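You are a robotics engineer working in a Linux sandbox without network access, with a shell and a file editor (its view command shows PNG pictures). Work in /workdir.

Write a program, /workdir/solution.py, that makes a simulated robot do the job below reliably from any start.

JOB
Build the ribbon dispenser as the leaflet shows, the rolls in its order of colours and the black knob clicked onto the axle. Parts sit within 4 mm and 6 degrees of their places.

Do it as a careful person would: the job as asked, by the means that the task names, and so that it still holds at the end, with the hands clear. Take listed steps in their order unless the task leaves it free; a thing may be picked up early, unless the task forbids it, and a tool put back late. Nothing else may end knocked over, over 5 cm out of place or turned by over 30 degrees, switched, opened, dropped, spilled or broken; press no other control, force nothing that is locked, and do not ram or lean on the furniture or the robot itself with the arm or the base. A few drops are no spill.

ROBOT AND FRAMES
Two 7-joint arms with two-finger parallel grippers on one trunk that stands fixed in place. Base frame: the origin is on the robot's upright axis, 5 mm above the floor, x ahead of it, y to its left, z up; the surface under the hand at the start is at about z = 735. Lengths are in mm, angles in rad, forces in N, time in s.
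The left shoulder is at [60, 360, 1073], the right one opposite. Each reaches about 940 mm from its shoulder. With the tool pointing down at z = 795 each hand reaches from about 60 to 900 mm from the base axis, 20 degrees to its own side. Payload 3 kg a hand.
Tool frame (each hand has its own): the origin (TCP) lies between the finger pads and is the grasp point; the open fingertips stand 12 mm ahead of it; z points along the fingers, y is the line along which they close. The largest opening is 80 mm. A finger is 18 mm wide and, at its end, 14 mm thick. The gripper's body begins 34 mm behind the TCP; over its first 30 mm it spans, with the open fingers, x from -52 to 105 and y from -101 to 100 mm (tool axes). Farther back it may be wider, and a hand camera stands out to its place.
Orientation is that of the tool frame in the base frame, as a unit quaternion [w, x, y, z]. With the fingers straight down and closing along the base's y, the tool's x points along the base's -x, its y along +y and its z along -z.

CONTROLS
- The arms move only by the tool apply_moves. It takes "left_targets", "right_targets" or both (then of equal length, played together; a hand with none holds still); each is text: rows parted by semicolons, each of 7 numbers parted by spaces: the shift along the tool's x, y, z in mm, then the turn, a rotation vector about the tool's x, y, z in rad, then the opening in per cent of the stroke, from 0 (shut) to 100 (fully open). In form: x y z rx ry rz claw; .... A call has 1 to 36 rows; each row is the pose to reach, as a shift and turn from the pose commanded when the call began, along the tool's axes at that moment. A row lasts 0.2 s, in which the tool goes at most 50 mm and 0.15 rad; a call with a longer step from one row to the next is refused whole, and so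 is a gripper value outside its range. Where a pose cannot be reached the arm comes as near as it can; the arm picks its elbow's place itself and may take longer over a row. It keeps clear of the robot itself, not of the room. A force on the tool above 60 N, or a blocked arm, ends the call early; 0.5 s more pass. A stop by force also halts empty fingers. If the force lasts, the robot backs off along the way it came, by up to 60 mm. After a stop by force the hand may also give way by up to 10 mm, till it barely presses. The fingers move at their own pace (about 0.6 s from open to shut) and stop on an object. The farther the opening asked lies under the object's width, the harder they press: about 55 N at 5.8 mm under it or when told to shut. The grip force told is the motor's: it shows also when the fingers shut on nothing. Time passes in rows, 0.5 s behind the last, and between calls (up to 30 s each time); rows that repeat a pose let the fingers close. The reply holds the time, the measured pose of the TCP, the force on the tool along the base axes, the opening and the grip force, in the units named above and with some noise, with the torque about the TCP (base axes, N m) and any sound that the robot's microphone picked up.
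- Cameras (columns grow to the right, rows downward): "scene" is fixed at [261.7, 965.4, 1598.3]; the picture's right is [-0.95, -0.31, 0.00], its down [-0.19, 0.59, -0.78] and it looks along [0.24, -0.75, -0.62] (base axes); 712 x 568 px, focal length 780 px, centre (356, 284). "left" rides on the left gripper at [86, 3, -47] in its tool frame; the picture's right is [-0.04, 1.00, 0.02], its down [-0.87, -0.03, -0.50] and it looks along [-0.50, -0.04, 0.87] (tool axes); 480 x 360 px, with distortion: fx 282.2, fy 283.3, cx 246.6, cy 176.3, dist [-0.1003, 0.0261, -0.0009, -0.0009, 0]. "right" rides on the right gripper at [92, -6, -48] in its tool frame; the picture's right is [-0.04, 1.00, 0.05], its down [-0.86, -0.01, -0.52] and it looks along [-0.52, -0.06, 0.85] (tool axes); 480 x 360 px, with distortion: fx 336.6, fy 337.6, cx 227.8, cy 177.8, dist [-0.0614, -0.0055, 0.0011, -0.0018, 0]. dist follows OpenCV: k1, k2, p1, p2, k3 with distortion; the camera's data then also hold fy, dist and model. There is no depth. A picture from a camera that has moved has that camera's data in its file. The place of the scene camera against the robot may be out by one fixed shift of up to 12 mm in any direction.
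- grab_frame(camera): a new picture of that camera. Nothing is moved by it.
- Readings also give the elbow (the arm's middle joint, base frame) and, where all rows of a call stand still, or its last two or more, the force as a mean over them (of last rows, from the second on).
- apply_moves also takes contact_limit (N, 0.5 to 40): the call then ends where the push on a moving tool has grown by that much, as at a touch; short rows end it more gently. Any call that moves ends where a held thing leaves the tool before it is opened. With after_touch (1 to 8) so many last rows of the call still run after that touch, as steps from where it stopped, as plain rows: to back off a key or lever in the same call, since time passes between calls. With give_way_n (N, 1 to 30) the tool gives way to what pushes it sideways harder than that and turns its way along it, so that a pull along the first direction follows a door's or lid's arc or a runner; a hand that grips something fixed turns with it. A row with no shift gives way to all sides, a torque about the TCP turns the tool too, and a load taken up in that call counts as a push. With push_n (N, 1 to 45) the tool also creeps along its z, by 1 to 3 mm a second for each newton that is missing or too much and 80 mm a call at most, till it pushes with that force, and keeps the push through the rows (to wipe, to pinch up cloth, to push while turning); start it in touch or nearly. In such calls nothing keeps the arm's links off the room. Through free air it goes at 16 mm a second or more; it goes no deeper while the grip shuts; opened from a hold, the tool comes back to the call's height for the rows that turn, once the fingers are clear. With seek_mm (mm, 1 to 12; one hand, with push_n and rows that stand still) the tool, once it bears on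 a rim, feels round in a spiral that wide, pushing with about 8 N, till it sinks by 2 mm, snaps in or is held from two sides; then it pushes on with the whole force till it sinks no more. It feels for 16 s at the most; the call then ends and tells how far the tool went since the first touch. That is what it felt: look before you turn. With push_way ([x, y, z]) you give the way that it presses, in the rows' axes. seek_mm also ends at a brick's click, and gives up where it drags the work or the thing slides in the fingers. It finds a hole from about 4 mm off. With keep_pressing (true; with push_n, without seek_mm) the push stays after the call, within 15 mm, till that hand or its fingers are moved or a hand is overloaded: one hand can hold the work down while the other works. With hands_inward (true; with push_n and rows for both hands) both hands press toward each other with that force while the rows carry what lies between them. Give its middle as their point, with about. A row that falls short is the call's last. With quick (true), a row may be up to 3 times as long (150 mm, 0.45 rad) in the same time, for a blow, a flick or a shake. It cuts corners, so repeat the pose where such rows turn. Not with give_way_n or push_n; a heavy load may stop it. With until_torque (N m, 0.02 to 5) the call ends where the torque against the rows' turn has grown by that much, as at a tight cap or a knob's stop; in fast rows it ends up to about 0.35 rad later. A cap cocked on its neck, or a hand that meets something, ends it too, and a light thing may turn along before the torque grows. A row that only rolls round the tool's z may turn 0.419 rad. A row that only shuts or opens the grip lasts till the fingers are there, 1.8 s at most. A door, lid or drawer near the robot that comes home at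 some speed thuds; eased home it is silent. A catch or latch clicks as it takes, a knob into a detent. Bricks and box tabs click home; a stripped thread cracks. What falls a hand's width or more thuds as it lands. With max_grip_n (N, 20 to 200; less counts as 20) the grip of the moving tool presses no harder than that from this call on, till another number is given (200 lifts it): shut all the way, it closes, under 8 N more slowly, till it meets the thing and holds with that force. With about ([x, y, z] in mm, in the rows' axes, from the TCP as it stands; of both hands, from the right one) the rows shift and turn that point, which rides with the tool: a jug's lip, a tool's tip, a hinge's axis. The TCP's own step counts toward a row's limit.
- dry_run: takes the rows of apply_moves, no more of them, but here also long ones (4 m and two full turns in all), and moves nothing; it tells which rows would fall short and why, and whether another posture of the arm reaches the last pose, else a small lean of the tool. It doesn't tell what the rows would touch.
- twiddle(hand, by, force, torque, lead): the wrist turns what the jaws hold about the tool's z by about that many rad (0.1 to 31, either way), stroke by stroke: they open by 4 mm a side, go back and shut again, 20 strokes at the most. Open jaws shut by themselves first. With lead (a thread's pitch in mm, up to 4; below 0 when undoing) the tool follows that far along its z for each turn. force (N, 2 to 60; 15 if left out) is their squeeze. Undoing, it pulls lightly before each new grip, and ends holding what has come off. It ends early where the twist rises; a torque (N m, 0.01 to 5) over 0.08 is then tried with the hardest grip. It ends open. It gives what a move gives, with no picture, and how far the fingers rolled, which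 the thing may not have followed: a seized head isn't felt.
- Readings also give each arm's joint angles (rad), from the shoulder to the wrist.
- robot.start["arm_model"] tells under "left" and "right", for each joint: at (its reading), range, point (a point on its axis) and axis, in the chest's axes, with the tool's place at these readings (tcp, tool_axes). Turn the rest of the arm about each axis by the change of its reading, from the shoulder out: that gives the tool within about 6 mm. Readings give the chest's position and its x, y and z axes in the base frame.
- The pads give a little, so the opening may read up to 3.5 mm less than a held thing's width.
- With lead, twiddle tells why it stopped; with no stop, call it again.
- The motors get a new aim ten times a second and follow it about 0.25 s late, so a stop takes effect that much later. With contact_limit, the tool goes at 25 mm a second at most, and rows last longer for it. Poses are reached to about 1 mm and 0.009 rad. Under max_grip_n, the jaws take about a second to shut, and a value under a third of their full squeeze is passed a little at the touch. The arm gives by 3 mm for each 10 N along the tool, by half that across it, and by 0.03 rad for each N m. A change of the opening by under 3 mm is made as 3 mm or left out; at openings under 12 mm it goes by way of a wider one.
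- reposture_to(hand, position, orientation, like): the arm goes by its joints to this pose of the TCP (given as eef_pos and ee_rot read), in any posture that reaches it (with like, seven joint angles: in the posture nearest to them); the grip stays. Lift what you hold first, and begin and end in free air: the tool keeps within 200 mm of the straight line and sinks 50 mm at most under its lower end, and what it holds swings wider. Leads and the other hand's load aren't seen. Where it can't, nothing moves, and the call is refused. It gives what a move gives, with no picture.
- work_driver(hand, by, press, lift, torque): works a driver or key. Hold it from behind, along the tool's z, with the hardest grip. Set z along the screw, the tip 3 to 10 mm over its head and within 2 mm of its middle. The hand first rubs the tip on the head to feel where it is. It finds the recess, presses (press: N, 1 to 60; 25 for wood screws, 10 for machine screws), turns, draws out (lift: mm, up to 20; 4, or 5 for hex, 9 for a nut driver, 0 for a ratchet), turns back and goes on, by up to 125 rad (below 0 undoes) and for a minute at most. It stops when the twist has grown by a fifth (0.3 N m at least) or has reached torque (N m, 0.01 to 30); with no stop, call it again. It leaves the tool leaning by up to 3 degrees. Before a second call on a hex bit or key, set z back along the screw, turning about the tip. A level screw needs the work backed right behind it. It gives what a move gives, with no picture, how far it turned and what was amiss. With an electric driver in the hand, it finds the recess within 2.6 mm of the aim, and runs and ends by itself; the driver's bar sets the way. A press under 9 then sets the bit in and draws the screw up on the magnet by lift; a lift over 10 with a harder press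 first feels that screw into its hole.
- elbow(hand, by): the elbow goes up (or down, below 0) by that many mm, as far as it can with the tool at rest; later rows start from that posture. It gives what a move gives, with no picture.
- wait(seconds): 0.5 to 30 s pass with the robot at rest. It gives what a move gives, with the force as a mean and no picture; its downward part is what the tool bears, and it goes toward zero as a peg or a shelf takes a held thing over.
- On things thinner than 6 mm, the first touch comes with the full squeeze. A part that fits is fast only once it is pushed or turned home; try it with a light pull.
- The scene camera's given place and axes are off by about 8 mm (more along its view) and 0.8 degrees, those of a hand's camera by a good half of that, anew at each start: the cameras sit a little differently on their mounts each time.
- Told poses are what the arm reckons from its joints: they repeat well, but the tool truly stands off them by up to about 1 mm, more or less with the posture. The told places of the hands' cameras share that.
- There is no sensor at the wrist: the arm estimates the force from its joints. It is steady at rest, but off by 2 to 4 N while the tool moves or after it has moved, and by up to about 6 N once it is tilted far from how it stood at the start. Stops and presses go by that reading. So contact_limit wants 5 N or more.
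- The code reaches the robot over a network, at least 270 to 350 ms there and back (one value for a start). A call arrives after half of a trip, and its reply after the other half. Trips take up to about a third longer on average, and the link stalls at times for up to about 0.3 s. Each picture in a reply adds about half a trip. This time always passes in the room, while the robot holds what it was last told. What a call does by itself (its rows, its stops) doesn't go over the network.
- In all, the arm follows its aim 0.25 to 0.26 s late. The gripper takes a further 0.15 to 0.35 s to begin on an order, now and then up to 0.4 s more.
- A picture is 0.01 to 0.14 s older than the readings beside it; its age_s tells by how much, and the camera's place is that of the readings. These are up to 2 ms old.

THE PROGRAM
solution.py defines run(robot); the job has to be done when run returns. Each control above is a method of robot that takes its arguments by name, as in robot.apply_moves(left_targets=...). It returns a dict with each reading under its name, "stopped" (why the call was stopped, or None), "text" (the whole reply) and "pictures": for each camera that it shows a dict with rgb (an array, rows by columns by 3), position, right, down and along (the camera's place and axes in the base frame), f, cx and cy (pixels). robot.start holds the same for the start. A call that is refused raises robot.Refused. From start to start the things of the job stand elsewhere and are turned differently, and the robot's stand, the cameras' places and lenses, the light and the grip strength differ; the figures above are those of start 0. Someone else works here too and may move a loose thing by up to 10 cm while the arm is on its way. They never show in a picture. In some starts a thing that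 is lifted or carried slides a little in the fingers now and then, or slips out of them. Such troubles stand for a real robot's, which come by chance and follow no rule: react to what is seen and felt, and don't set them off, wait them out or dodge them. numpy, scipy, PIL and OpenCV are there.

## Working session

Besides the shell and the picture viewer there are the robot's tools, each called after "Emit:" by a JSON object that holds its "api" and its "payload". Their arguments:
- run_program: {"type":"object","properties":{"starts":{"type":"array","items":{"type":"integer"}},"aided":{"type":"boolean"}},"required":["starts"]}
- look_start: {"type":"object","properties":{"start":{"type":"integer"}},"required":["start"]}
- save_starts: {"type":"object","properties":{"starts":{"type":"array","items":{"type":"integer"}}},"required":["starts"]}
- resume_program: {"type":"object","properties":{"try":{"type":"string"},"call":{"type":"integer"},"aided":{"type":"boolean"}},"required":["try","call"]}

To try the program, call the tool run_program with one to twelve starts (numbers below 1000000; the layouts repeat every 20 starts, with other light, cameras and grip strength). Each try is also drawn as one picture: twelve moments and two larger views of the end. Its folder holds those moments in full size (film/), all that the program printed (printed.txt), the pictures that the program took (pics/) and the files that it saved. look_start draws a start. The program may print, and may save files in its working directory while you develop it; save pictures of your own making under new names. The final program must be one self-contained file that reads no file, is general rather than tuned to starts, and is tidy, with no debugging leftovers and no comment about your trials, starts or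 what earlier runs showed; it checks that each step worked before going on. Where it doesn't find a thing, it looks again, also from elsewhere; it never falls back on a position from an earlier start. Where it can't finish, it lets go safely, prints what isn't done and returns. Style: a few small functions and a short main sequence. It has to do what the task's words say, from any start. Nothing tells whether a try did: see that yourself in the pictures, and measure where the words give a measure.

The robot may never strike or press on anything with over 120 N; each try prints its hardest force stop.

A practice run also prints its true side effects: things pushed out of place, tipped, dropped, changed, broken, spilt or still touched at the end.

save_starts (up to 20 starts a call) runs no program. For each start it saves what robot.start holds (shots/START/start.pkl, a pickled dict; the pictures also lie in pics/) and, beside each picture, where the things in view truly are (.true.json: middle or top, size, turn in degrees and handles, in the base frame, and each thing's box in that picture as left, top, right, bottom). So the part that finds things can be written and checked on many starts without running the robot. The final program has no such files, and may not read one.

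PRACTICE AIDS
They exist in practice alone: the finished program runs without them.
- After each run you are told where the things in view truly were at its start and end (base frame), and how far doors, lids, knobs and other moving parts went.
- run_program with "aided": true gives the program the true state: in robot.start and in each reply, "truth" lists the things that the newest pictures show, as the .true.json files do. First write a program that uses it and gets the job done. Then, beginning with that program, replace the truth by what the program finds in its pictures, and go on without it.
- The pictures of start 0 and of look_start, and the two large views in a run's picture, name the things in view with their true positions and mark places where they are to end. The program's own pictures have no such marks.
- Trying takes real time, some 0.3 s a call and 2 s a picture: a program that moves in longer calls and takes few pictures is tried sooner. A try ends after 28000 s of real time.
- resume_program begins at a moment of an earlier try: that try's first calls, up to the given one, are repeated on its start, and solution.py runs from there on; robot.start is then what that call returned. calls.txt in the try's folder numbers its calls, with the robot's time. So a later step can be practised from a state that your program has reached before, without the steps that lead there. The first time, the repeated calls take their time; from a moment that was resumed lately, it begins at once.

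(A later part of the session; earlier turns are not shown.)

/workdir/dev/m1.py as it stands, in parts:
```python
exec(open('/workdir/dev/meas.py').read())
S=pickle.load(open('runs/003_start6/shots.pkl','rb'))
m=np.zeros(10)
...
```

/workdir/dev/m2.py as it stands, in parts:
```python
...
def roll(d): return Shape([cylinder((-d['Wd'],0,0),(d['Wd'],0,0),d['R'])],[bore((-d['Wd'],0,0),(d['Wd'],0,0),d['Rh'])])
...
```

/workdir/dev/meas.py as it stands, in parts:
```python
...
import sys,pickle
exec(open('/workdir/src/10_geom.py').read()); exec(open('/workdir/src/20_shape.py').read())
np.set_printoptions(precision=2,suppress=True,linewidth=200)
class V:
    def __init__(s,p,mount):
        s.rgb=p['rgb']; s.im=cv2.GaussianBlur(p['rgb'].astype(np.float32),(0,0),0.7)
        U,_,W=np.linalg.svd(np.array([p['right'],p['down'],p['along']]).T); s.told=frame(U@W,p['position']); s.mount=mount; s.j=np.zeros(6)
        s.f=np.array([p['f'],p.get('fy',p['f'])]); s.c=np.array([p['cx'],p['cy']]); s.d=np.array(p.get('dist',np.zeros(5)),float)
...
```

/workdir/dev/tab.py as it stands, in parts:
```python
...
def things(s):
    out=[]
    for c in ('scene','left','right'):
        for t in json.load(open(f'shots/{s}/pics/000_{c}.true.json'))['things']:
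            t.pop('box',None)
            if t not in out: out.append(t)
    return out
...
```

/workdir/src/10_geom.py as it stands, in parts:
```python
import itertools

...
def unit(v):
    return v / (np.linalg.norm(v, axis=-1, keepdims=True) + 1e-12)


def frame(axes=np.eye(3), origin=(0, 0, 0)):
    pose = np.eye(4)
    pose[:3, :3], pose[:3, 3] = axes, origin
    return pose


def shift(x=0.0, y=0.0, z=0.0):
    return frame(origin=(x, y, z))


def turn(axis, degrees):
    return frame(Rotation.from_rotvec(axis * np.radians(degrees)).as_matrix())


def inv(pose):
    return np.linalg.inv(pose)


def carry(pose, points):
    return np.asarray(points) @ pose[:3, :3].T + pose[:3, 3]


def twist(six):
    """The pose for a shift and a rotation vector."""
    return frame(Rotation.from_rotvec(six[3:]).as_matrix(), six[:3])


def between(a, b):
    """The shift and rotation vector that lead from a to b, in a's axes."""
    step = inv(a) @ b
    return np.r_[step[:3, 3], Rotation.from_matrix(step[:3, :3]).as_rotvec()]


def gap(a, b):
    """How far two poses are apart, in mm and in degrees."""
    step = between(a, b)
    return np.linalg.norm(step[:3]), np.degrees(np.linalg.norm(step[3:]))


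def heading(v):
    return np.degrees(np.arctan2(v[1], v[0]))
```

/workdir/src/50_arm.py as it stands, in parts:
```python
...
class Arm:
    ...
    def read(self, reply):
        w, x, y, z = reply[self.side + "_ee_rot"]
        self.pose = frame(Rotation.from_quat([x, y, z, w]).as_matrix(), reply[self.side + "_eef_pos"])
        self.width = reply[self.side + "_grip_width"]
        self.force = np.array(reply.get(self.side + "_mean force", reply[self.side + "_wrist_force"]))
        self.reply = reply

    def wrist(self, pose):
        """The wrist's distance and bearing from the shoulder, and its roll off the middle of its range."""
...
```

View /workdir/dev/a.png

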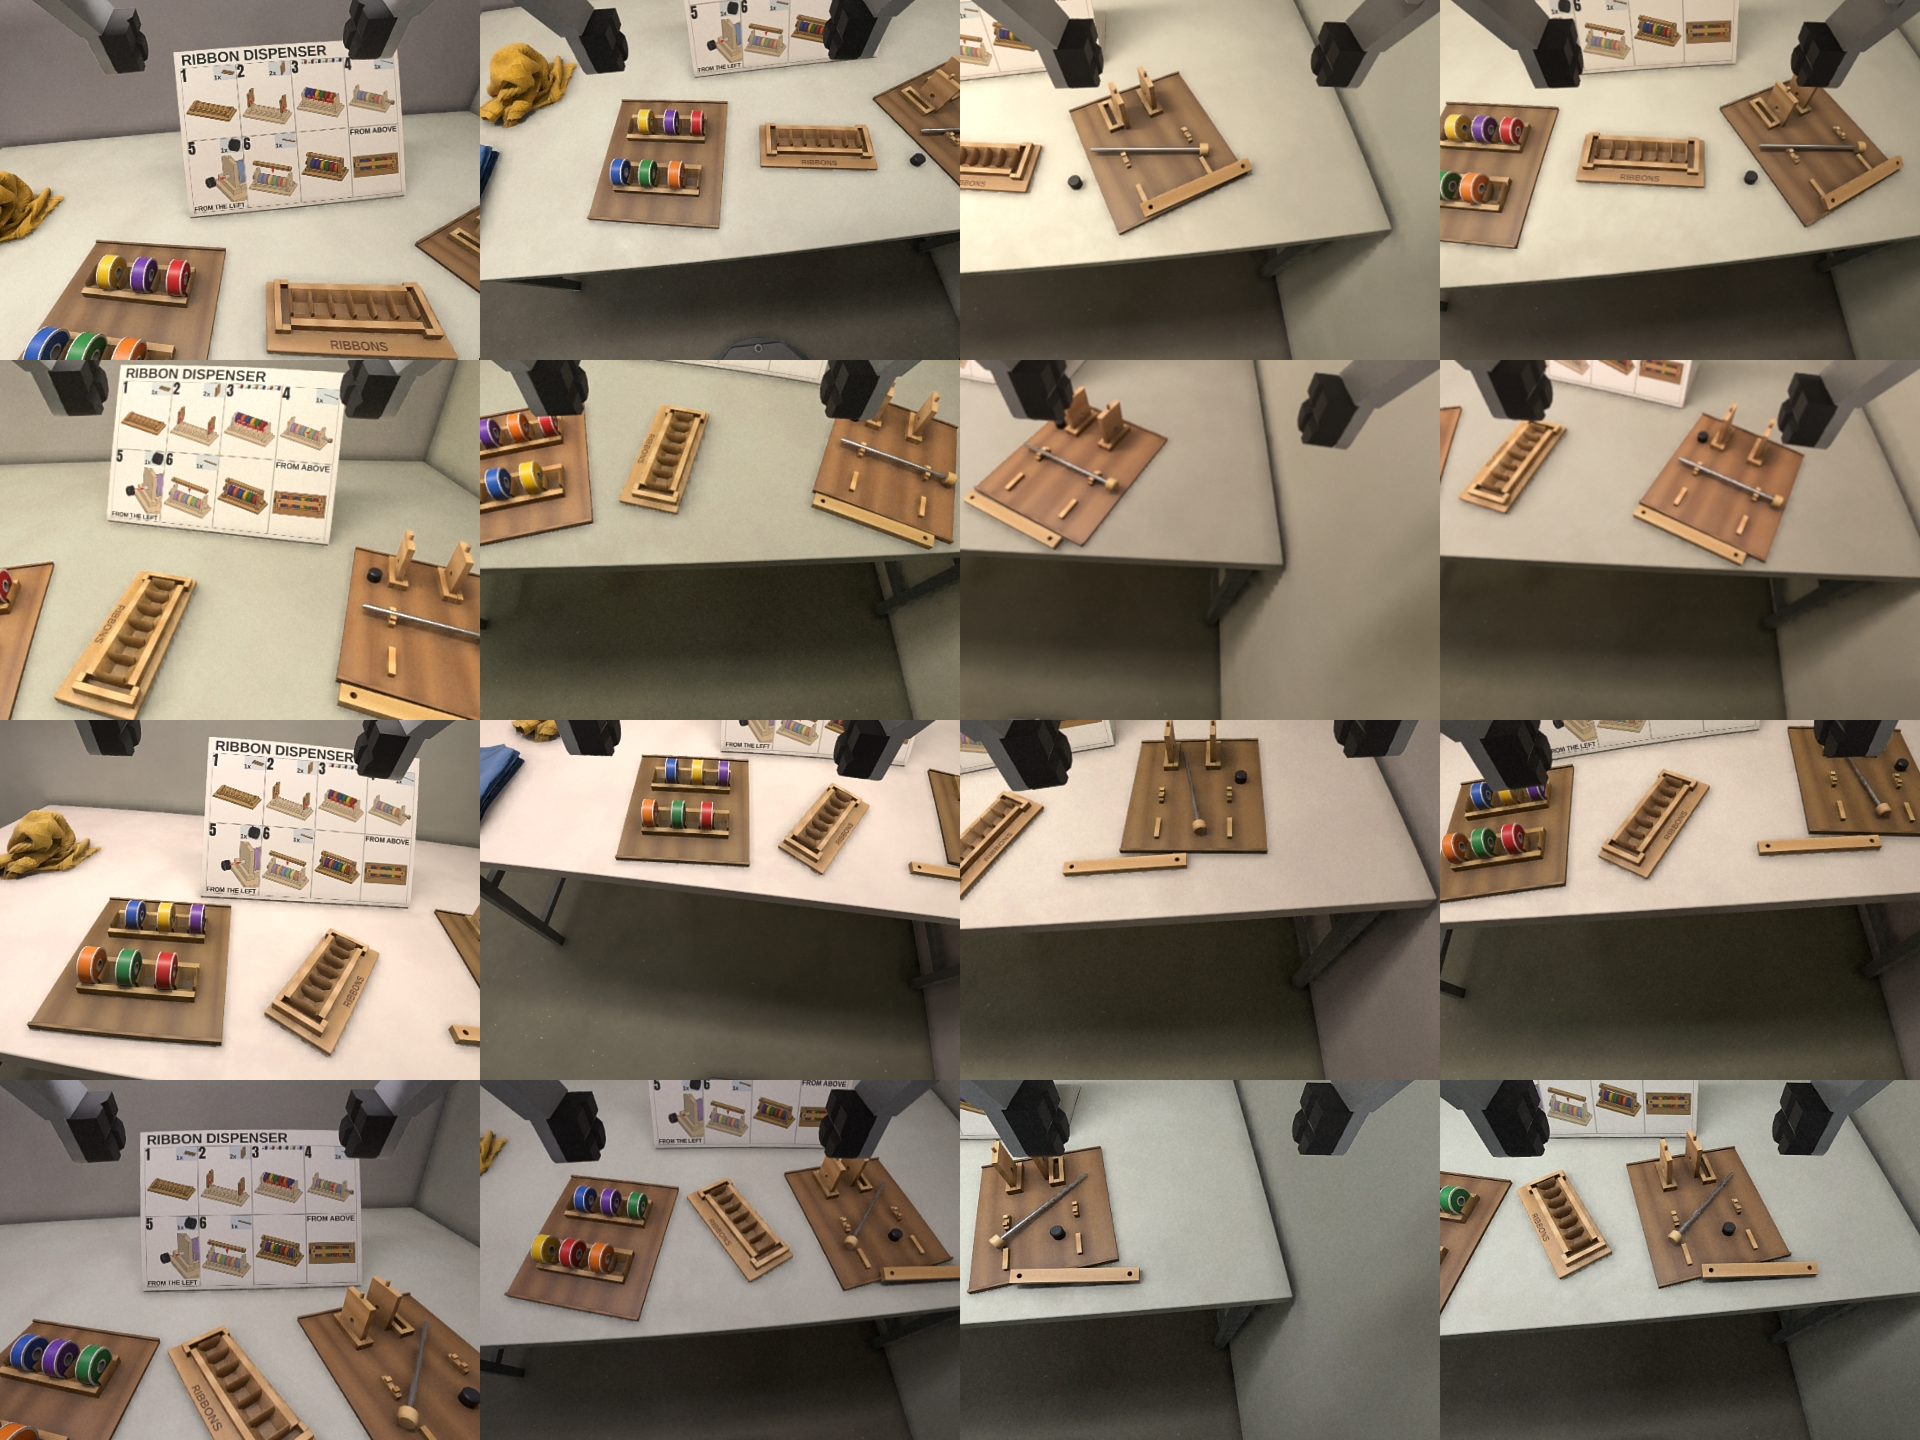

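```bash
cd /workdir; cp src/20_shape.py dev/shape_old.py; sed -i "s#/workdir/src/20_shape.py#/workdir/dev/shape_old.py#" dev/meas.py
cat > src/20_shape.py <<'E'
# ---------------------------------------------------------------- shapes

EDGE_STEP = 2.0
WOOD, PLAIN, BLACK, STEEL, RIBBON = range(5)


class Solid:
    """A convex piece: its corners, its face planes, and rows for points along its edges.

    An edge row holds a point, the edge's direction, the normals of the two faces that meet
    there, a radius and a material. With a radius it stands for the side line of a cylinder.
    """

    def __init__(self, corners, edges=None, material=WOOD):
        self.corners = np.array(corners, float)
        hull = ConvexHull(self.corners)
        self.planes = np.unique(hull.equations.round(4), axis=0)
        edges = np.reshape(list(self.creases(hull)) if edges is None else edges, (-1, 13))
        self.edges = np.c_[edges, np.full(len(edges), material)]

    def creases(self, hull):
        normals = hull.equations[:, :3]
        for i, neighbours in enumerate(hull.neighbors):
            for j in neighbours:
                if i < j and normals[i] @ normals[j] < 0.85:
                    a, b = self.corners[np.intersect1d(hull.simplices[i], hull.simplices[j])]
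                    for point in spaced(a, b):
                        yield np.r_[point, unit(b - a), normals[i], normals[j], 0]


def spaced(a, b):
    return np.linspace(a, b, round(np.linalg.norm(b - a) / EDGE_STEP) + 1)[1:-1]


def box(xs, ys, zs):
    return Solid(list(itertools.product(xs, ys, zs)))


def rim(centre, radius, facing, hole=False):
    """Edge rows of a circle on a face; the first cylinder's end, or else the mouth of a hole."""
    across = np.roll(facing, 1)
    rows = []
    for angle in np.linspace(0, 2 * np.pi, int(np.clip(3 * radius, 16, 48)), endpoint=False):
        out = np.cos(angle) * across + np.sin(angle) * np.cross(facing, across)
        rows.append(np.r_[centre + radius * out, np.cross(facing, out), facing, facing if hole else out, 0])
    return rows


def cylinder(axis, start, end, radius, tapers=((0, 0), (0, 0)), material=WOOD):
    """A cylinder on one of the axes; each taper is a length and the radius that it takes off."""
    corners, edges, full = [], [], []
    for at, way, (length, less) in zip((start, end), (-1, 1), tapers):
        full.append(axis * (at - way * length))
        edges += rim(axis * at, radius - less, axis * way)
        corners += rim(full[-1], radius, axis * way)
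    sides = [np.r_[point, axis, axis, -axis, side * radius] for side in (-1, 1) for point in spaced(*full)]
    return Solid([row[:3] for row in corners + edges], edges + sides, material)


def bore(centre, axis, half_length, radius):
    return [row for way in (-1, 1) for row in rim(centre + way * half_length * axis, radius, way * axis, True)]


def spots(xs, ys, zs, normal, material):
    """Rows for points on a surface: where, which way it faces, and what it should look like."""
    return [np.r_[point, normal, material] for point in itertools.product(xs, ys, zs)]


class Shape:
    """Solids joined into one rigid part, with the holes and coloured spots by which it is known."""

    def __init__(self, solids, holes=(), patches=()):
        self.planes = [solid.planes for solid in solids]
        self.corners = np.vstack([solid.corners for solid in solids])
        self.spots = np.reshape(patches, (-1, 7))
        edges = np.vstack([solid.edges for solid in solids])
        point, one, other = edges[:, :3], 0.2 * edges[:, 6:9], 0.2 * edges[:, 9:12]
        joined = np.any([self.depth(point + a - 0.5 * b) > 0 for a, b in ((one, other), (other, one))], axis=0)
        self.edges = np.vstack([edges[~joined | (edges[:, 12] != 0)], *[np.r_[row, WOOD] for row in holes]])

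    def scaled(self, factor):
        new = copy.copy(self)
        new.planes = [planes * [1, 1, 1, factor] for planes in self.planes]
        new.corners, new.edges, new.spots = self.corners * factor, self.edges.copy(), self.spots.copy()
        new.edges[:, [0, 1, 2, 12]] *= factor
        new.spots[:, :3] *= factor
        return new

    def depth(self, points):
        """How deep points lie inside the shape; below 0 outside."""
        return np.max([-(points @ planes[:, :3].T + planes[:, 3]).max(-1) for planes in self.planes], axis=0)

    def hides(self, eye, points):
        """Which points the shape hides from an eye."""
        hidden = np.zeros(len(points), bool)
        for planes in self.planes:
            slope = (points - eye) @ planes[:, :3].T + 1e-9
            crossing = -(planes[:, :3] @ eye + planes[:, 3] + 0.2) / slope
            enter = np.where(slope < 0, crossing, 0).max(1, initial=0)
            hidden |= enter < np.where(slope > 0, crossing, 1).min(1, initial=1)
        return hidden


def outline(edges, eye):
    """Where edge rows lie as seen from an eye (or a stack of eyes), and which of them face it."""
    point, along, radius = edges[:, :3], edges[:, 3:6], edges[:, 12:13]
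    one, other = (eye @ normal.T - (point * normal).sum(1) for normal in (edges[:, 6:9], edges[:, 9:12]))
    if radius.any():
        out = eye[..., None, :] - point - along * one[..., None]
        ratio = radius / np.sqrt(np.einsum("...i,...i", out, out)[..., None] + 1e-6)
        point = point + ratio * (out * ratio + np.cross(along, out) * np.sqrt(np.maximum(1 - ratio ** 2, 0)))
    return point, np.maximum(one, other) >= 0


class Body:
    """A shape at a pose."""

    def __init__(self, shape, pose=None):
        self.shape, self.pose = shape, pose

    def hides(self, eye, points):
        back = inv(self.pose)
        return self.shape.hides(carry(back, eye), carry(back, points))


E
sed -i 's/^import itertools/import copy\nimport functools\nimport itertools/' src/10_geom.py
cat > src/25_kit.py <<'E'
# ---------------------------------------------------------------- the kit, in mm at its nominal size
# In the dispenser's frame x runs along the axle toward its head, the lettered front is at -y.

HUES = {"red": 357, "orange": 24, "yellow": 49, "green": 135, "blue": 218, "purple": 272}
PITCH, SLOT_X, AXLE_Z, FLOOR_Z, CHEEK_HEIGHT = 26.07, 85.7, 35.2, 8.0, 72.0
BOTH = (-1, 1)


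def cradle(pockets, y, z):
    """The two sloped rails and the pointed dividers that hold a row of rolls."""
    half = pockets * PITCH / 2
    slope = ((8.6, 0), (21.4, 13.4), (29.9, 13.4), (29.9, 0))
    blade = ((-1.95, 0), (1.95, 0), (-1.95, 17), (1.95, 17), (0, 20.8))
    rails = [Solid([(e * (half + 1.9), y + side * a, z + b) for e in BOTH for a, b in slope]) for side in BOTH]
    return rails + [Solid([(x + a, y + e * 17.1, z + b) for e in BOTH for a, b in blade])
                    for x in np.linspace(-half, half, pockets + 1)]


def base_shape():
    solids = [box((-110, 110), (-56, 40), (0, FLOOR_Z))] + cradle(6, 0, FLOOR_Z)
    for e in BOTH:
        solids.append(box((e * 91.3, e * 99.4), (-35.8, 35.8), (FLOOR_Z, 20.1)))
        solids += [box((e * 80.5, e * 91.3), (side * 28.6, side * 35.8), (FLOOR_Z, 20.1)) for side in BOTH]
    return Shape(solids, (), spots((-100, -35, 35, 100), (-48, 30), [8], Z, WOOD)
                 + spots((-70, 0, 70), (-68, 54), [8], Z, PLAIN) + spots((-124, 124), (-30, 15), [8], Z, PLAIN))


def cheek_shape():
    solids = [box((-4.9, 4.9), (-27.9, 27.9), (-36, 36)), cylinder(Z, 36, 47, 3, ((0, 0), (2.5, 1.3)))]
    faces = [row for e in BOTH for row in spots([e * 5], (-20, 20), (-15, 28), e * X, WOOD)]
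    return Shape(solids, bore((AXLE_Z - FLOOR_Z - 36) * Z, X, 4.9, 4.75), faces + spots([0], (-20, 20), [36], Z, WOOD))


def roll_shape(colour):
    ring = [carry(turn(X, angle), Z) for angle in range(0, 360, 45)]
    ribbon = [np.r_[24 * out + 4 * e * X, out, RIBBON + colour] for out in ring for e in BOTH]
    faces = [np.r_[16 * out + 10 * e * X, e * X, RIBBON + colour] for out in ring[::2] for e in BOTH]
    return Shape([cylinder(X, -10, 10, 25)], bore(0 * X, X, 10, 6), ribbon + faces)


def axle_shape():
    solids = [cylinder(X, -105, 90, 4, ((4, 2.2), (0, 0)), STEEL), cylinder(X, 90, 105, 11, ((0, 0), (1.5, 1.5)))]
    return Shape(solids, (), spots(np.linspace(-98, 82, 9), [0], [0], 0 * Z, STEEL)
                 + spots((95, 100), (-5, 5), [0], 0 * Z, WOOD))


def knob_shape():
    solids = [cylinder(X, -8.5, 8.5, 11, ((1, 0.6), (0, 0)), BLACK)]
    return Shape(solids, rim(8.5 * X, 4.6, X, True), spots((-3, 3), (-4, 4), (-4, 4), 0 * Z, BLACK))


def rail_shape():
    holes = [row for e in BOTH for row in bore(e * SLOT_X * X, Z, 5.9, 3.8)]
    return Shape([box((-100, 100), (-10.9, 10.9), (-5.9, 5.9))], holes,
                 spots((-95, -60, -20, 20, 60, 95), (-5, 5), [0], 0 * Z, WOOD))


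@functools.lru_cache(maxsize=None)
def hand_shape(opening, margin=0):
    """The gripper in its tool frame: fingers, body, the box on its back, camera and wrist."""
    inner, wide, tip = opening / 2 - margin, 9.5 + margin, 10 + margin
    solids = []
    for e in BOTH:
        solids.append(box((-wide, wide), (e * inner, e * (inner + 14 + 2 * margin)), (-9, tip)))
        profile = ((7, -9), (14 + 2 * margin, -9), (7, -36), (26 + 2 * margin, -28), (26 + 2 * margin, -36))
        solids.append(Solid([(side * (wide + 1), e * (inner + a), b) for side in BOTH for a, b in profile]))
    solids += [box((-20, 20), (-103, 103), (-110, -35)), box((-53, -20), (-17, 17), (-88, -45)),
               box((-48, 48), (-48, 48), (-230, -105))]
    if not margin:
        solids += [box((72, 110), (-22, 22), (-85, -46)), box((20, 72), (-8, 8), (-100, -70))]
    return Shape(solids)


E
cat > src/30_view.py <<'E'
# ---------------------------------------------------------------- pictures

DIRECTIONS = 12


def ramp(value, low, high):
    return np.clip((value - low) / (high - low), 0, 1)


def blur(image, sigma):
    return cv2.GaussianBlur(image, (0, 0), sigma)


def hue_match(hue, name):
    return np.abs((hue - HUES[name] + 180) % 360 - 180)


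def neutral_colour(rgb, guess):
    """The colour in which this picture shows grey things; the guess if it shows too few."""
    pixels = cv2.resize(rgb, (80, 60), interpolation=cv2.INTER_AREA).reshape(-1, 3) + 1.0
    for limit in (0.35, 0.15, 0.1) if guess is None else (0.15, 0.1):
        tint = np.ptp(np.log(pixels / (1 if guess is None else guess)), axis=1)
        grey = pixels[(tint < limit) & (pixels.sum(1) > 0.6 * np.percentile(pixels.sum(1), 95))]
        guess = np.median(grey, axis=0) if len(grey) > 300 else guess
    return np.full(3, 170.0) if guess is None else guess


class View:
    """One picture of a hand camera, with its lens and its pose."""

    def __init__(self, picture, camera, hands):
        axes = np.transpose([picture["right"], picture["down"], picture["along"]])
        self.told = frame(Rotation.from_matrix(axes).as_matrix(), picture["position"])
        self.camera, self.hands, self.sway = camera, hands, np.zeros(6)
        self.focal = (picture["f"], picture.get("fy", picture["f"]))
        self.centre = (picture["cx"], picture["cy"])
        self.distortion = [float(k) for k in picture.get("dist", [0] * 5)]
        camera.grey = neutral_colour(picture["rgb"], camera.grey)
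        self.image = blur((picture["rgb"] / camera.grey).astype(np.float32), 0.7)
        self.size = np.array(self.image.shape[1::-1])

    @property
    def pose(self):
        return self.told @ twist(self.camera.error) @ twist(self.sway)

    def lens(self, local):
        """Pixels of points given in the camera's frame."""
        depth = np.maximum(local[..., 2], 1)
        x, y = local[..., 0] / depth, local[..., 1] / depth
        k1, k2, p1, p2, k3 = self.distortion
        r = np.minimum(x * x + y * y, 1.8)
        gain = 1 + r * (k1 + r * (k2 + r * k3)) + np.clip(2 * (p1 * y + p2 * x), -0.1, 0.1)
        return np.stack([(x * gain + p2 * r) * self.focal[0] + self.centre[0],
                         (y * gain + p1 * r) * self.focal[1] + self.centre[1]], axis=-1)

    def project(self, points):
        return self.lens(carry(inv(self.pose), points))

    def index(self, pixels):
        whole = np.clip(pixels + 0.5, 0, self.size - 1).astype(np.int32)
        return whole[..., 1], whole[..., 0]

    def shows(self, points):
        return self.open[self.index(self.project(points))]

    @functools.cached_property
    def open(self):
        """The pixels that are neither at the border nor behind a gripper."""
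        grid = np.mgrid[1.5:self.size[0]:4, 1.5:self.size[1]:4].T
        matrix = np.array([[self.focal[0], 0, self.centre[0]], [0, self.focal[1], self.centre[1]], [0, 0, 1]])
        flat = cv2.undistortPoints(grid.reshape(-1, 1, 2), matrix, np.array(self.distortion))[:, 0]
        far = carry(self.pose, 200 * np.c_[flat, np.ones(len(flat))])
        clear = ~self.hands[0].hides(self.pose[:3, 3], far).reshape(grid.shape[:2])
        return np.pad(clear[1:-1, 1:-1], 1).repeat(4, 0).repeat(4, 1)

    @functools.cached_property
    def contrast(self):
        """Brightness and two colour differences, against the brightness nearby."""
        mix = np.float32([[0.33, 0.34, 0.33], [1.2, 0, -1.2], [-0.6, 1.2, -0.6]])
        return self.image @ mix.T / np.sqrt(blur(self.image.mean(2), 8) + 0.05)[..., None]

    @functools.cached_property
    def edge_maps(self):
        """How much each pixel looks like an edge of each direction, with wide and with narrow leeway."""
        dy, dx = np.gradient(blur(self.contrast, 0.7), axis=(0, 1))
        tensor = ((dx + 1j * dy) ** 2).sum(2)
        strength, angle = np.sqrt(np.abs(tensor)), np.angle(tensor) / 2
        strength = ramp(strength, 0.006, 0.04) * (strength / (cv2.dilate(strength, np.ones((3, 3))) + 1e-6)) ** 2
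        maps = [np.float32(strength * np.sin(angle - k * np.pi / DIRECTIONS) ** 12) for k in range(DIRECTIONS)]
        return [np.float16([blur(cv2.dilate(m, np.ones((size, size))), size / 4) for m in maps]) for size in (7, 3)]

    @functools.cached_property
    def materials(self):
        """How much each pixel looks like wood, plain grey, black, steel and each ribbon."""
        hue, saturation, value = cv2.split(cv2.cvtColor(self.image + 0.02, cv2.COLOR_RGB2HSV))
        plain = ramp(saturation, 0.3, 0.15)
        maps = [ramp(saturation, 0.17, 0.33) * ramp(np.abs(hue - 31), 28, 17), plain * ramp(value, 0.25, 0.45),
                ramp(value, 0.6, 0.35) * ramp(saturation, 0.45, 0.28), ramp(saturation, 0.4, 0.15)]
        for name in HUES:
            leeway = 9 if name in ("red", "orange", "yellow") else 20
            maps.append(ramp(hue_match(hue, name), 2 * leeway, leeway) * ramp(saturation * leeway ** 0.5, 1.5, 2.2))
        return np.float16(maps)

    def find_edges(self, pixels, along, outward, materials, reach):
        """For each pixel the offset to the likeliest edge across it, and how clear that edge is."""
        offsets = np.arange(-reach - 1, reach + 1.1, 0.5)
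        grid = pixels[:, None] + offsets[:, None] * outward[:, None]
        profile = sum(cv2.remap(self.contrast, np.float32(grid + k * along[:, None]), None, cv2.INTER_CUBIC)
                      for k in (-1.5, 0, 1.5)) / 3
        change = profile[:, 2:] - profile[:, :-2]
        slope = np.linalg.norm(change, axis=2)
        for material, mix in ((STEEL, (0.4, 1, 0)), (BLACK, (1, 1, 0))):
            slope[materials == material] = np.maximum(change[materials == material] @ mix, 0)
        inner, offsets = slope[:, 1:-1], offsets[2:-2]
        peaks = (inner >= slope[:, :-2]) & (inner > slope[:, 2:])
        best = np.argmax(peaks * np.sqrt(inner) * np.exp(-(offsets / reach) ** 2), axis=1)
        rows = np.arange(len(best))
        before, at, after = slope[rows, best], slope[rows, best + 1], slope[rows, best + 2]
        fine = 0.25 * (before - after) / np.minimum(before - 2 * at + after, -1e-9)
        return offsets[best] + np.clip(fine, -0.5, 0.5), ramp(at, 0.008, 0.035) * peaks[rows, best]


class Camera:
    """What is known of one hand's camera: the error of its told pose, and its colour cast."""

    def __init__(self):
        self.error, self.grey = np.zeros(6), None


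E
cat > src/35_fit.py <<'E'
# ---------------------------------------------------------------- fitting shapes to pictures

LOOSE = np.array([10, 10, 10, 0.2, 0.2, 0.2])
LEVEL = np.array([10, 10, 10, 1e-4, 1e-4, 0.2])
MOUNT_ERROR = np.array([3, 3, 3, 0.008, 0.008, 0.008])
SWAY = np.array([0.3, 0.3, 0.3, 0.001, 0.001, 0.001])


def likeness(shape, poses, views, level, count):
    """How well a shape matches the views at each of many poses, from 0 to 1."""
    edges = np.float32(shape.edges[np.linspace(0, len(shape.edges) - 1, count).astype(int)])
    patches, materials = np.float32(shape.spots[:, :6]), shape.spots[:, 6].astype(int)
    sums = np.zeros((4, len(poses)))
    for view in views:
        shown = np.flatnonzero(view.shows(poses[:, :3, 3]))
        for some in np.array_split(shown, len(shown) * count // 60000 + 1):
            local = np.float32(inv(view.pose) @ poses[some])
            axes, origin = np.ascontiguousarray(local[:, :3, :3].transpose(0, 2, 1)), local[:, None, :3, 3]
            eye = -(axes * origin).sum(2)
            points, facing = outline(edges, eye)
            points, along = points @ axes + origin, edges[:, 3:6] @ axes
            run = along[..., :2] * points[..., 2:] - points[..., :2] * along[..., 2:]
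            direction = np.rint(np.arctan2(run[..., 1], run[..., 0]) * (DIRECTIONS / np.pi)).astype(int) % DIRECTIONS
            at = view.index(view.lens(points))
            seen = facing & view.open[at]
            sums[:2, some] += (view.edge_maps[level][(direction, *at)] * np.float32(seen)).sum(1), seen.sum(1)
            at = view.index(view.lens(patches[:, :3] @ axes + origin))
            slant = eye @ patches[:, 3:].T - 0.3 * np.outer(np.linalg.norm(eye, axis=1), patches[:, 3:].any(1))
            seen = (slant >= 0) & view.open[at]
            sums[2:, some] += (view.materials[(materials, *at)] * np.float32(seen)).sum(1), seen.sum(1)
    return sums[0] / (sums[1] + 0.2 * count) * sums[2] / (sums[3] + 0.1 * len(patches))


def search(shape, seeds, views, spread, floor=-np.inf):
    """The few poses, near any of the seeds, at which a shape matches best."""
    random = np.random.default_rng(0)
    extent = np.ptp(shape.corners, axis=0)
    poses, scores = seeds, likeness(shape, seeds, views, 0, 40)
    for step, (keep, size) in enumerate(((400, 1), (150, 0.7), (60, 0.5), (25, 0.3), (10, 0.2), (6, 0.1))):
        parents = distinct(poses, scores, keep, 6, 12 / extent.max())
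        poses = np.repeat(parents, 5000 // (1 + step) // len(parents), axis=0)
        noise = random.normal(size=(len(poses), 6)) * spread * size * random.uniform(0.2, 1.5, (len(poses), 1))
        poses[::5, :3, 3] += poses[::5, :3, 0] * random.normal(size=(len(poses[::5]), 1)) * extent[0] * size / 6
        poses[::7, :2, :3] *= -1
        poses[:, :3, 3] += noise[:, :3]
        poses[:, :3, :3] = poses[:, :3, :3] @ Rotation.from_rotvec(noise[:, 3:]).as_matrix()
        poses[:, 2, 3] = np.maximum(poses[:, 2, 3], floor - (poses[:, 2, :3] @ shape.corners.T).min(1))
        poses = np.concatenate([parents, poses])
        scores = likeness(shape, poses, views, int(step > 1), 90 + 40 * step)
    return distinct(poses, scores, 3, 6, 12 / extent.max())


def distinct(poses, scores, count, distance, angle):
    """The best poses, leaving out those that lie near a better one."""
    poses = poses[np.argsort(-scores)[:count * 40 + 2000]]
    kept = []
    while len(poses) and len(kept) < count:
        kept.append(poses[0])
        off = np.linalg.norm(poses - poses[0], axis=1)
        poses = poses[(off[:, 3] > distance) | (off[:, 0] > angle)]
    return np.array(kept)


def sight(body, view, others, reach):
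    """A body's visible edge points in a view: where, their pull per mm, their miss in pixels, their weight."""
    eye, edges = view.pose[:3, 3], body.shape.edges
    local, seen = outline(edges, carry(inv(body.pose), eye))
    points = carry(body.pose, local)
    seen = seen & view.shows(points)
    if not getattr(body, "holder", None):
        seen &= points[:, 2] > carry(body.pose, body.shape.corners)[:, 2].min() + 1.2
    for other in (body, *others, *view.hands[1:]):
        seen[seen] = ~other.hides(eye, points[seen])
    points, edges = points[seen], edges[seen]
    if not len(points):
        return points, points, np.zeros(0), np.zeros(0)
    pixels = view.project(points)
    per_mm = np.stack([view.project(points + 0.01 * axis) - pixels for axis in (X, Y, Z)], axis=2) / 0.01
    along = np.einsum("nij,nj->ni", per_mm, edges[:, 3:6] @ body.pose[:3, :3].T)
    outward = unit(along)[:, ::-1] * [1, -1]
    inside = view.project(carry(body.pose, edges[:, :3] - 0.5 * (edges[:, 6:9] + edges[:, 9:12])))
    outward *= np.where(((pixels - inside) * outward).sum(1, keepdims=True) < 0, -1, 1)
    miss, weight = view.find_edges(pixels, unit(along), outward, edges[:, 13], reach)
    return points, np.einsum("ni,nij->nj", outward, per_mm), miss, weight


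def leverage(pose, points, pull):
    """How the points' pixels follow a small shift and turn of a frame, in its own axes."""
    return np.c_[pull @ pose[:3, :3], np.cross(points - pose[:3, 3], pull) @ pose[:3, :3]]


def fit(leeways, views, others=(), reaches=(6, 4, 3, 2, 2), calibrate=False):
    """Move bodies, each within its leeway, until their edges lie on those in the views.

    Each view may sway a little. To calibrate, the cameras' errors and the bodies' size are found as
    well; the factor by which the size changed is returned.
    """
    cameras = list({view.camera: None for view in views}) if calibrate else []
    slots = {item: slice(6 * i, 6 * i + 6) for i, item in enumerate([*leeways, *views, *cameras])}
    state = np.concatenate([np.zeros(6 * (len(leeways) + len(views))), *[c.error for c in cameras], [0]])
    starts = {body: (body.pose, body.shape) for body in leeways}
    for reach in reaches:
        rows, misses, weights = [], [], []
        for view, body in itertools.product(views, leeways):
            points, pull, miss, weight = sight(body, view, {*others, *leeways} - {body}, reach)
            row = np.zeros((len(points), len(state)))
            row[:, slots[body]] = leverage(body.pose, points, pull)
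            row[:, slots[view]] = -leverage(view.pose, points, pull)
            if calibrate:
                row[:, slots[view.camera]] = row[:, slots[view]]
                row[:, -1] = (pull * (points - body.pose[:3, 3])).sum(1)
            rows.append(row), misses.append(miss), weights.append(weight)
        sway = SWAY * (reach / 2 if calibrate else 1)
        prior = np.concatenate([*leeways.values(), *[sway] * len(views), *[MOUNT_ERROR] * len(cameras), [0.05]]) ** -2.0
        state = state + robust_step(np.vstack(rows), np.concatenate(misses), np.concatenate(weights), prior, state, reach)
        for body, (pose, shape) in starts.items():
            body.pose, body.shape = pose @ twist(state[slots[body]]), shape.scaled(1 + state[-1])
        for view in views:
            view.sway = state[slots[view]]
        for camera in cameras:
            camera.error = state[slots[camera]]
    for body in leeways:
        body.support = support(body, views, {*others, *leeways} - {body})
    for view in views:
        view.last_sway, view.sway = view.sway, np.zeros(6)
    return 1 + state[-1]


def robust_step(rows, miss, weight, prior, state, reach):
    """A least-squares step that gives little heed to edges which lie far off the rest."""
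    step = np.zeros(len(state))
    for scale in np.linspace(0.8, 0.3, 6) * reach:
        heed = weight / (1 + ((miss - rows @ step) / scale) ** 2) ** 2
        step = np.linalg.solve(rows.T @ (rows * heed[:, None]) + np.diag(prior), rows.T @ (heed * miss) - prior * state)
    return step


def support(body, views, others):
    """The share of a body's visible edges that the views bear out."""
    sights = [sight(body, view, others, 2)[2:] for view in views]
    miss, weight = (np.concatenate(column) for column in zip(*sights))
    return np.sum((np.abs(miss) < 1) * np.minimum(2 * weight, 1)) / (len(miss) + 5)


E
cat > dev/common.py <<'E'
import glob,pickle,time,sys,os
os.environ['OMP_NUM_THREADS']='1'; os.environ['OPENBLAS_NUM_THREADS']='1'
for f in sorted(glob.glob('/workdir/src/*.py')): exec(compile(open(f).read(),f,'exec'))
cv2.setNumThreads(1)
np.set_printoptions(precision=2,suppress=True,linewidth=200)
def load(path):
    sh,tr=pickle.load(open(path+'/shots.pkl','rb'))
    cams={'left':Camera(),'right':Camera()}; vs=[]
    for tag,side,pic,hs in sh:
        if side=='right': hs=hs[::-1]
        v=View(pic,cams[side],[Body(hand_shape(round(w),3),p) for p,w in hs]); v.tag,v.side,v.rgb=tag,side,pic['rgb']; vs.append(v)
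    return vs,tr,cams
def draw(v,bodies,sc=2,others=()):
    im=cv2.resize(np.ascontiguousarray(v.rgb[...,::-1]),None,fx=sc,fy=sc,interpolation=cv2.INTER_CUBIC)
    v.sway=getattr(v,'last_sway',v.sway)
    for b in bodies:
        P,_,m,w=sight(b,v,{*bodies,*others}-{b},2)
        if len(P):
          for p,e,w1 in zip(v.project(P),m,w): cv2.circle(im,tuple((((p+.5)*sc-.5)*8).astype(int)),5,(255,0,0) if w1<.3 else (0,255,0) if abs(e)<.8 else (0,0,255),-1,cv2.LINE_AA,3)
    v.sway=np.zeros(6)
    return np.ascontiguousarray(im[::-1,::-1])
def tile(ims,nc,path):
    ims=list(ims)
    while len(ims)%nc: ims.append(ims[0]*0)
    cv2.imwrite(path,np.vstack([np.hstack(ims[i:i+nc]) for i in range(0,len(ims),nc)]))
E
cat > dev/t1.py <<'E'
exec(open('/workdir/dev/common.py').read())
def scatter(n,lo,hi):
    r=np.random.default_rng(1).uniform(lo,hi,(n,4)); P=np.tile(np.eye(4),(n,1,1)); P[:,:3,3]=r[:,:3]; P[:,:3,:3]=Rotation.from_euler('z',r[:,3],degrees=True).as_matrix(); return P
for path in sys.argv[1:]:
    vs,tr,cams=load(path); T=[t for t in tr if 'base' in t['name']][0]
    t0=time.time(); sv=[v for v in vs if v.tag=='survey']; use=[sv[i] for i in (2,4,7,9)]
    sh=base_shape().scaled(.96)
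    c=search(sh,scatter(60000,(450,-300,725,-180),(900,300,755,180)),use,np.array([6,6,6,0,0,.06]))
    bs=[Body(sh,p) for p in c]; t1=time.time()
    for b in bs:
        for k in cams.values(): k.error=np.zeros(6)
        b.s=.96*fit({b:LEVEL},use,calibrate=True); b.e=[k.error for k in cams.values()]
    b=max(bs,key=lambda b:b.support); sup=[round(b.support,2) for b in bs]
    for k,e in zip(cams.values(),b.e): k.error=e
    cv=[v for v in vs if v.tag=='calib']
    s=b.s*fit({b:LEVEL},use+cv,reaches=(12,10,8,6,4,3,2,2,2),calibrate=True)
    print(path[-2:],'%.1f %.1f'%(t1-t0,time.time()-t1),np.array(sup),round(b.support,2),'size',round(s*220-T['size'][0],2),carry(b.pose,np.array([0,-8,15])*s)-T['centre'],round(heading(b.pose[:3,0])-T['yaw'],2),*[np.r_[k.error[:3],np.degrees(k.error[3:])] for k in cams.values()],np.abs([v.last_sway/SWAY for v in cv]).max().round(1))
    pickle.dump((s,b.pose,{k:c.error for k,c in cams.items()}),open(path+'/cal.pkl','wb'))
E
python3 dev/t1.py runs/008_start[0-4] > dev/o1.txt 2>&1 & python3 dev/t1.py runs/008_start[5-9] > dev/o2.txt 2>&1; wait; cat dev/o1.txt dev/o2.txt
```

```text
t0 3.4 1.9 [0.87 0.88 0.87] 0.89 size -0.56 [-0.02 -0.23 -1.01] -0.15 [ 4.93 -3.47 -0.69 -0.   -0.1  -0.1 ] [-2.93 -1.63 -1.31  0.27  0.32  0.15] 9.7
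t1 3.0 2.0 [0.92 0.87 0.92] 0.88 size -1.28 [ 1.33 -2.72 -3.01] -0.37 [-3.2   0.36  0.73 -0.14  1.25  0.21] [ 4.24  0.76 -4.02  0.01  0.15 -0.03] 8.0
t2 3.0 1.5 [0.87 0.87 0.81] 0.91 size -0.72 [0.39 0.8  1.26] 0.1 [ -3.78   0.94 -10.04   0.41  -0.39   0.23] [-1.54  1.79  5.6  -0.03 -0.16  0.15] 0.9
t3 3.0 1.9 [0.81 0.76 0.68] 0.76 size -2.63 [-5.31  3.94  7.13] -0.28 [-0.74  4.35 -8.6   0.53  0.5   0.23] [-1.52 -0.39  4.13 -0.1  -0.16  0.23] 7.6
t4 3.0 1.7 [0.79 0.76 0.82] 0.86 size -1.72 [-1.36  0.09  5.26] -0.4 [-2.05  3.06 -3.25  0.46  0.2   0.84] [ 2.57 -0.13 -2.06 -0.75 -0.18 -0.04] 8.4
t5 3.3 1.8 [0.93 0.93 0.93] 0.9 size -1.09 [-1.64  0.88 -0.54] -0.04 [-2.77  1.36  4.73 -0.28 -0.27  0.07] [-3.1   2.23 -1.95 -0.22 -0.01  0.65] 9.4
t6 3.0 1.8 [0.86 0.86 0.86] 0.88 size -1.37 [ 0.95 -2.24 -0.17] 0.08 [-0.39  1.2   0.58  0.33 -0.17  0.3 ] [-1.4  -0.86 -0.15  0.16  0.64  0.02] 8.4
t7 2.9 1.9 [0.93 0.87 0.93] 0.89 size -1.28 [ 0.41 -1.5  -3.27] 0.39 [ 2.23 -0.53  6.36  0.   -0.02 -0.31] [-0.49 -3.67 -0.02 -0.05  0.14 -0.54] 11.0
t8 3.0 1.9 [0.85 0.87 0.83] 0.77 size -3.27 [-3.84 -3.57  4.13] 0.25 [ 2.07  0.88  0.79 -0.64 -0.21 -0.36] [-0.21 -0.05  1.21 -0.26 -0.39 -0.53] 7.1
t9 2.9 2.1 [0.81 0.83 0.82] 0.87 size -1.19 [-0.42 -0.26  3.81] 0.33 [-0.32  4.9   2.05 -0.04  0.29  0.21] [ 3.78 -1.91 11.24 -0.41 -0.12 -0.46] 3.2
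```

```bash
cd /workdir; python3 - <<'E'
import re
p='src/35_fit.py'; s=open(p).read()
s=s.replace("""    state = np.concatenate([np.zeros(6 * (len(leeways) + len(views))), *[c.error for c in cameras], [0]])""",
"""    state = np.concatenate([np.zeros(6 * len(leeways)), *[v.sway for v in views], *[c.error for c in cameras], [0]])""")
s=s.replace("""        sway = SWAY * (reach / 2 if calibrate else 1)
""","").replace("*[sway] * len(views)","*[SWAY] * len(views)")
s+='''def locate(body, seeds, views, leeway, others=(), floor=-np.inf):
    """Put a body at the pose, near any of the seeds, that the views bear out best."""
    trials = []
    for pose in search(body.shape, seeds, views, leeway * [0.6, 0.6, 0.6, 0.4, 0.4, 0.4], floor):
        trials.append(Body(body.shape, pose))
        fit({trials[-1]: leeway}, views, others, (4, 3, 2, 2))
    scores = likeness(body.shape, np.array([trial.pose for trial in trials]), views, 1, 300)
    best = trials[np.argmax(scores * [trial.support for trial in trials])]
    body.pose, body.support, body.score = best.pose, best.support, scores[trials.index(best)]


def calibrate(body, views):
    """Find the cameras' errors from many views of one body; returns the body's change of size."""
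    for view in views:
        alone = Body(body.shape)
        locate(alone, body.pose[None], [view], LEVEL)
        if gap(alone.pose, body.pose)[1] < 10:
            view.sway = between(view.pose, body.pose @ inv(alone.pose) @ view.pose)
    return fit({body: LEVEL}, views, reaches=(4, 4, 3, 3, 2, 2), calibrate=True)


'''
open(p,'w').write(s)
p='dev/t1.py'; s=open(p).read()
a=s.index("    c=search("); b=s.index("    print(path")
s=s[:a]+"""    b=Body(sh); locate(b,scatter(60000,(450,-300,725,-180),(900,300,755,180)),use,LEVEL); t1=time.time(); sup=[b.support,b.score]
    cv=[v for v in vs if v.tag=='calib']
    s=.96*calibrate(b,use+cv)
"""+s[b:]
open(p,'w').write(s)
E
cat > dev/par.sh <<'E'
#!/bin/bash
# par.sh script paths... : run in two halves
s=$1; shift; a=("$@"); n=$(( (${#a[@]}+1)/2 ))
python3 $s "${a[@]:0:n}" > /workdir/dev/o1.txt 2>&1 & python3 $s "${a[@]:n}" > /workdir/dev/o2.txt 2>&1; wait; cat /workdir/dev/o1.txt /workdir/dev/o2.txt
E
chmod +x dev/par.sh; dev/par.sh dev/t1.py runs/008_start?
```

```text
t0 3.8 8.2 [0.79 0.49] 0.91 size -0.6 [-0.41  0.06  0.68] -0.23 [ 4.93 -3.09 -2.25 -0.01 -0.11 -0.03] [-2.73 -2.06 -2.7   0.25  0.33  0.25] 1.2
t1 4.0 8.0 [0.85 0.61] 0.95 size -0.99 [ 0.23 -0.06  1.  ] -0.42 [-0.47  1.04 -3.87 -0.2   1.27  0.25] [ 6.07  0.89 -8.56  0.03  0.24  0.04] 1.9
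t2 4.1 5.9 [0.84 0.63] 0.91 size -0.69 [0.39 0.8  1.26] 0.1 [ -3.77   0.95 -10.07   0.41  -0.39   0.23] [-1.54  1.8   5.58 -0.03 -0.16  0.15] 0.9
t3 4.0 7.9 [0.69 0.55] 0.9 size -1.33 [0.2  0.27 1.19] -0.25 [-4.17  4.73 -2.75  0.4   0.48  0.21] [-6.3  -0.27  9.77 -0.23 -0.11  0.25] 1.5
t4 3.9 7.2 [0.76 0.52] 0.91 size -0.19 [ 0.65 -0.33  1.18] -0.29 [-0.94  0.22 -1.87  0.37  0.26  0.74] [ 2.53 -0.89  0.92 -0.84 -0.17 -0.13] 1.0
t5 3.8 8.2 [0.93 0.7 ] 0.95 size -0.85 [-0.58  0.18  1.16] 0.06 [-2.99  2.59  3.31 -0.31 -0.27 -0.04] [-3.96  4.78 -2.95 -0.25  0.02  0.55] 2.0
t6 4.1 8.0 [0.85 0.65] 0.92 size -1.62 [-0.09 -0.73  0.53] -0.03 [-0.2   0.64 -0.11  0.31 -0.14  0.44] [ 0.93 -2.67 -1.37  0.07  0.54  0.12] 1.2
t7 4.0 7.7 [0.88 0.59] 0.95 size -1.17 [-0.93 -0.46  0.17] 0.27 [ 3.68  0.78  2.92  0.05 -0.05 -0.19] [-0.13 -2.92 -3.76 -0.04  0.17 -0.41] 1.5
t8 3.5 7.4 [0.84 0.62] 0.96 size -1.26 [ 0.63 -0.39  0.82] 0.13 [ 5.51  2.04  3.35 -0.71 -0.25 -0.25] [-0.09  0.56  3.49 -0.28 -0.27 -0.32] 1.9
t9 3.5 8.3 [0.78 0.56] 0.89 size -1.04 [ 0.06 -0.04  1.28] 0.41 [-0.24  3.75  4.13 -0.05  0.32  0.14] [ 3.63 -1.92 14.11 -0.31 -0.09 -0.53] 2.3
```

```bash
cd /workdir; sed -i 's/^MOUNT_ERROR = .*/MOUNT_ERROR = np.array([4, 4, 7, 0.01, 0.01, 0.01])/' src/35_fit.py; sed -i 's/26.07, 85.7, 35.2, 8.0, 72.0/26.07, 85.8, 36.2, 9.0, 72.0/; s/20\.1)/21.1)/g; s/\[8\], Z/[9], Z/g' src/25_kit.py; dev/par.sh dev/t1.py runs/008_start? | cut -c1-75
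python3 - <<'E'
exec(open('/workdir/dev/common.py').read())
sys.path.insert(0,'dev'); from tab import things
import collections
D=collections.defaultdict(list)
for s in range(20):
    T=things(s); k=[t for t in T if 'base' in t['name']][0]['size'][0]/221
    for t in T:
        if 'size' in t and 'shirt' not in t['name']: D[t['name']+str(t['centre'][1]>0 and 'board' in t['name'])].append(np.array(t['size'])/k)
for n,v in D.items(): print(n,np.mean(v,0))
def ortho(v,M,xr,yr,res,g=20):
    Xg,Yg=np.meshgrid(np.arange(*xr,res),np.arange(yr[1],yr[0],-res))
    uv=v.project(carry(M,np.dstack([Xg,Yg,0*Xg]))).astype(np.float32)
    im=cv2.remap(np.ascontiguousarray(v.rgb[...,::-1]),uv,None,cv2.INTER_CUBIC)
    for x in range(int(np.ceil(xr[0]/g))*g,int(xr[1]),g):
        u=int((x-xr[0])/res); cv2.putText(im,str(x),(u-8,10),0,.35,(0,0,255))
        for y in range(int(np.ceil(yr[0]/g))*g,int(yr[1]),g):
            w=int((yr[1]-y)/res); cv2.circle(im,(u,w),1,(255,0,0),-1); cv2.putText(im,str(y),(0,w+4),0,.35,(0,0,255))
    return im
path='runs/008_start6'; vs,tr,cams=load(path); s,bp,er=pickle.load(open(path+'/cal.pkl','rb'))
for k in cams: cams[k].error=er[k]
S=np.diag([s,s,s,1]); z=bp[2,3]
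S3=pickle.load(open('runs/003_start6/shots.pkl','rb'))
mk=lambda i,side:(lambda v:(setattr(v,'rgb',S3[i]['pictures'][side]['rgb']),v)[1])(View(S3[i]['pictures'][side],cams[side],[]))
a=ortho(mk(9,'left'),shift(616,315,z+19*s)@turn(Z,-88)@S,(-135,135),(-150,150),.4)
b=ortho(mk(10,'right'),shift(593,-256,z+14*s)@turn(Z,-90.6)@S,(-135,135),(-150,150),.4)
c=ortho(mk(0,'left'),shift(902,65,z)@turn(Z,-104)@shift(y=-96.5)@turn(X,62),(-230,230),(-15,315),.34)
cv2.imwrite('dev/a.png',np.vstack([np.hstack([a,b]),c[:,:1350]]))
E
```

```text
t0 4.0 7.9 [0.79 0.49] 0.91 size -0.57 [-0.41  0.07 -0.21] -0.23 [ 4.95 -3.
t1 3.9 7.6 [0.85 0.6 ] 0.95 size -0.91 [ 0.22 -0.05  0.19] -0.42 [-0.47  1.
t2 3.7 5.9 [0.84 0.62] 0.91 size -0.67 [0.39 0.81 0.42] 0.1 [ -3.8    1.   
t3 3.3 7.4 [0.69 0.53] 0.9 size -1.37 [0.21 0.27 0.1 ] -0.25 [-4.19  4.72 -
t4 3.6 6.3 [0.77 0.51] 0.91 size -0.18 [ 0.65 -0.33  0.28] -0.3 [-0.95  0.2
t5 4.1 7.8 [0.93 0.7 ] 0.95 size -0.84 [-0.58  0.17  0.22] 0.06 [-2.99  2.6
t6 4.0 7.5 [0.85 0.65] 0.92 size -1.59 [-0.09 -0.73 -0.4 ] -0.04 [-0.18  0.
t7 3.7 7.7 [0.88 0.59] 0.95 size -1.16 [-0.93 -0.47 -0.77] 0.28 [ 3.69  0.7
t8 3.3 7.1 [0.86 0.62] 0.96 size -1.31 [ 0.64 -0.39 -0.21] 0.13 [ 5.53  1.9
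t9 3.1 7.2 [0.78 0.56] 0.89 size -1.15 [ 0.08 -0.03  0.02] 0.42 [-0.28  3.6
ribbon dispenser baseFalse [221.    96.53  30.11]
ribbon rollFalse [50.1  50.1  20.14]
wooden cheekFalse [ 9.91 56.18 83.3 ]
steel axleFalse [ 22.14  22.14 210.83]
wooden railFalse [200.86  22.14  11.96]
black end knobFalse [22.14 22.14 17.05]
parts boardTrue [241.12 281.11  26.16]
parts boardFalse [241.16 281.18  20.15]
leafletFalse [448.42 206.06 282.93]
```

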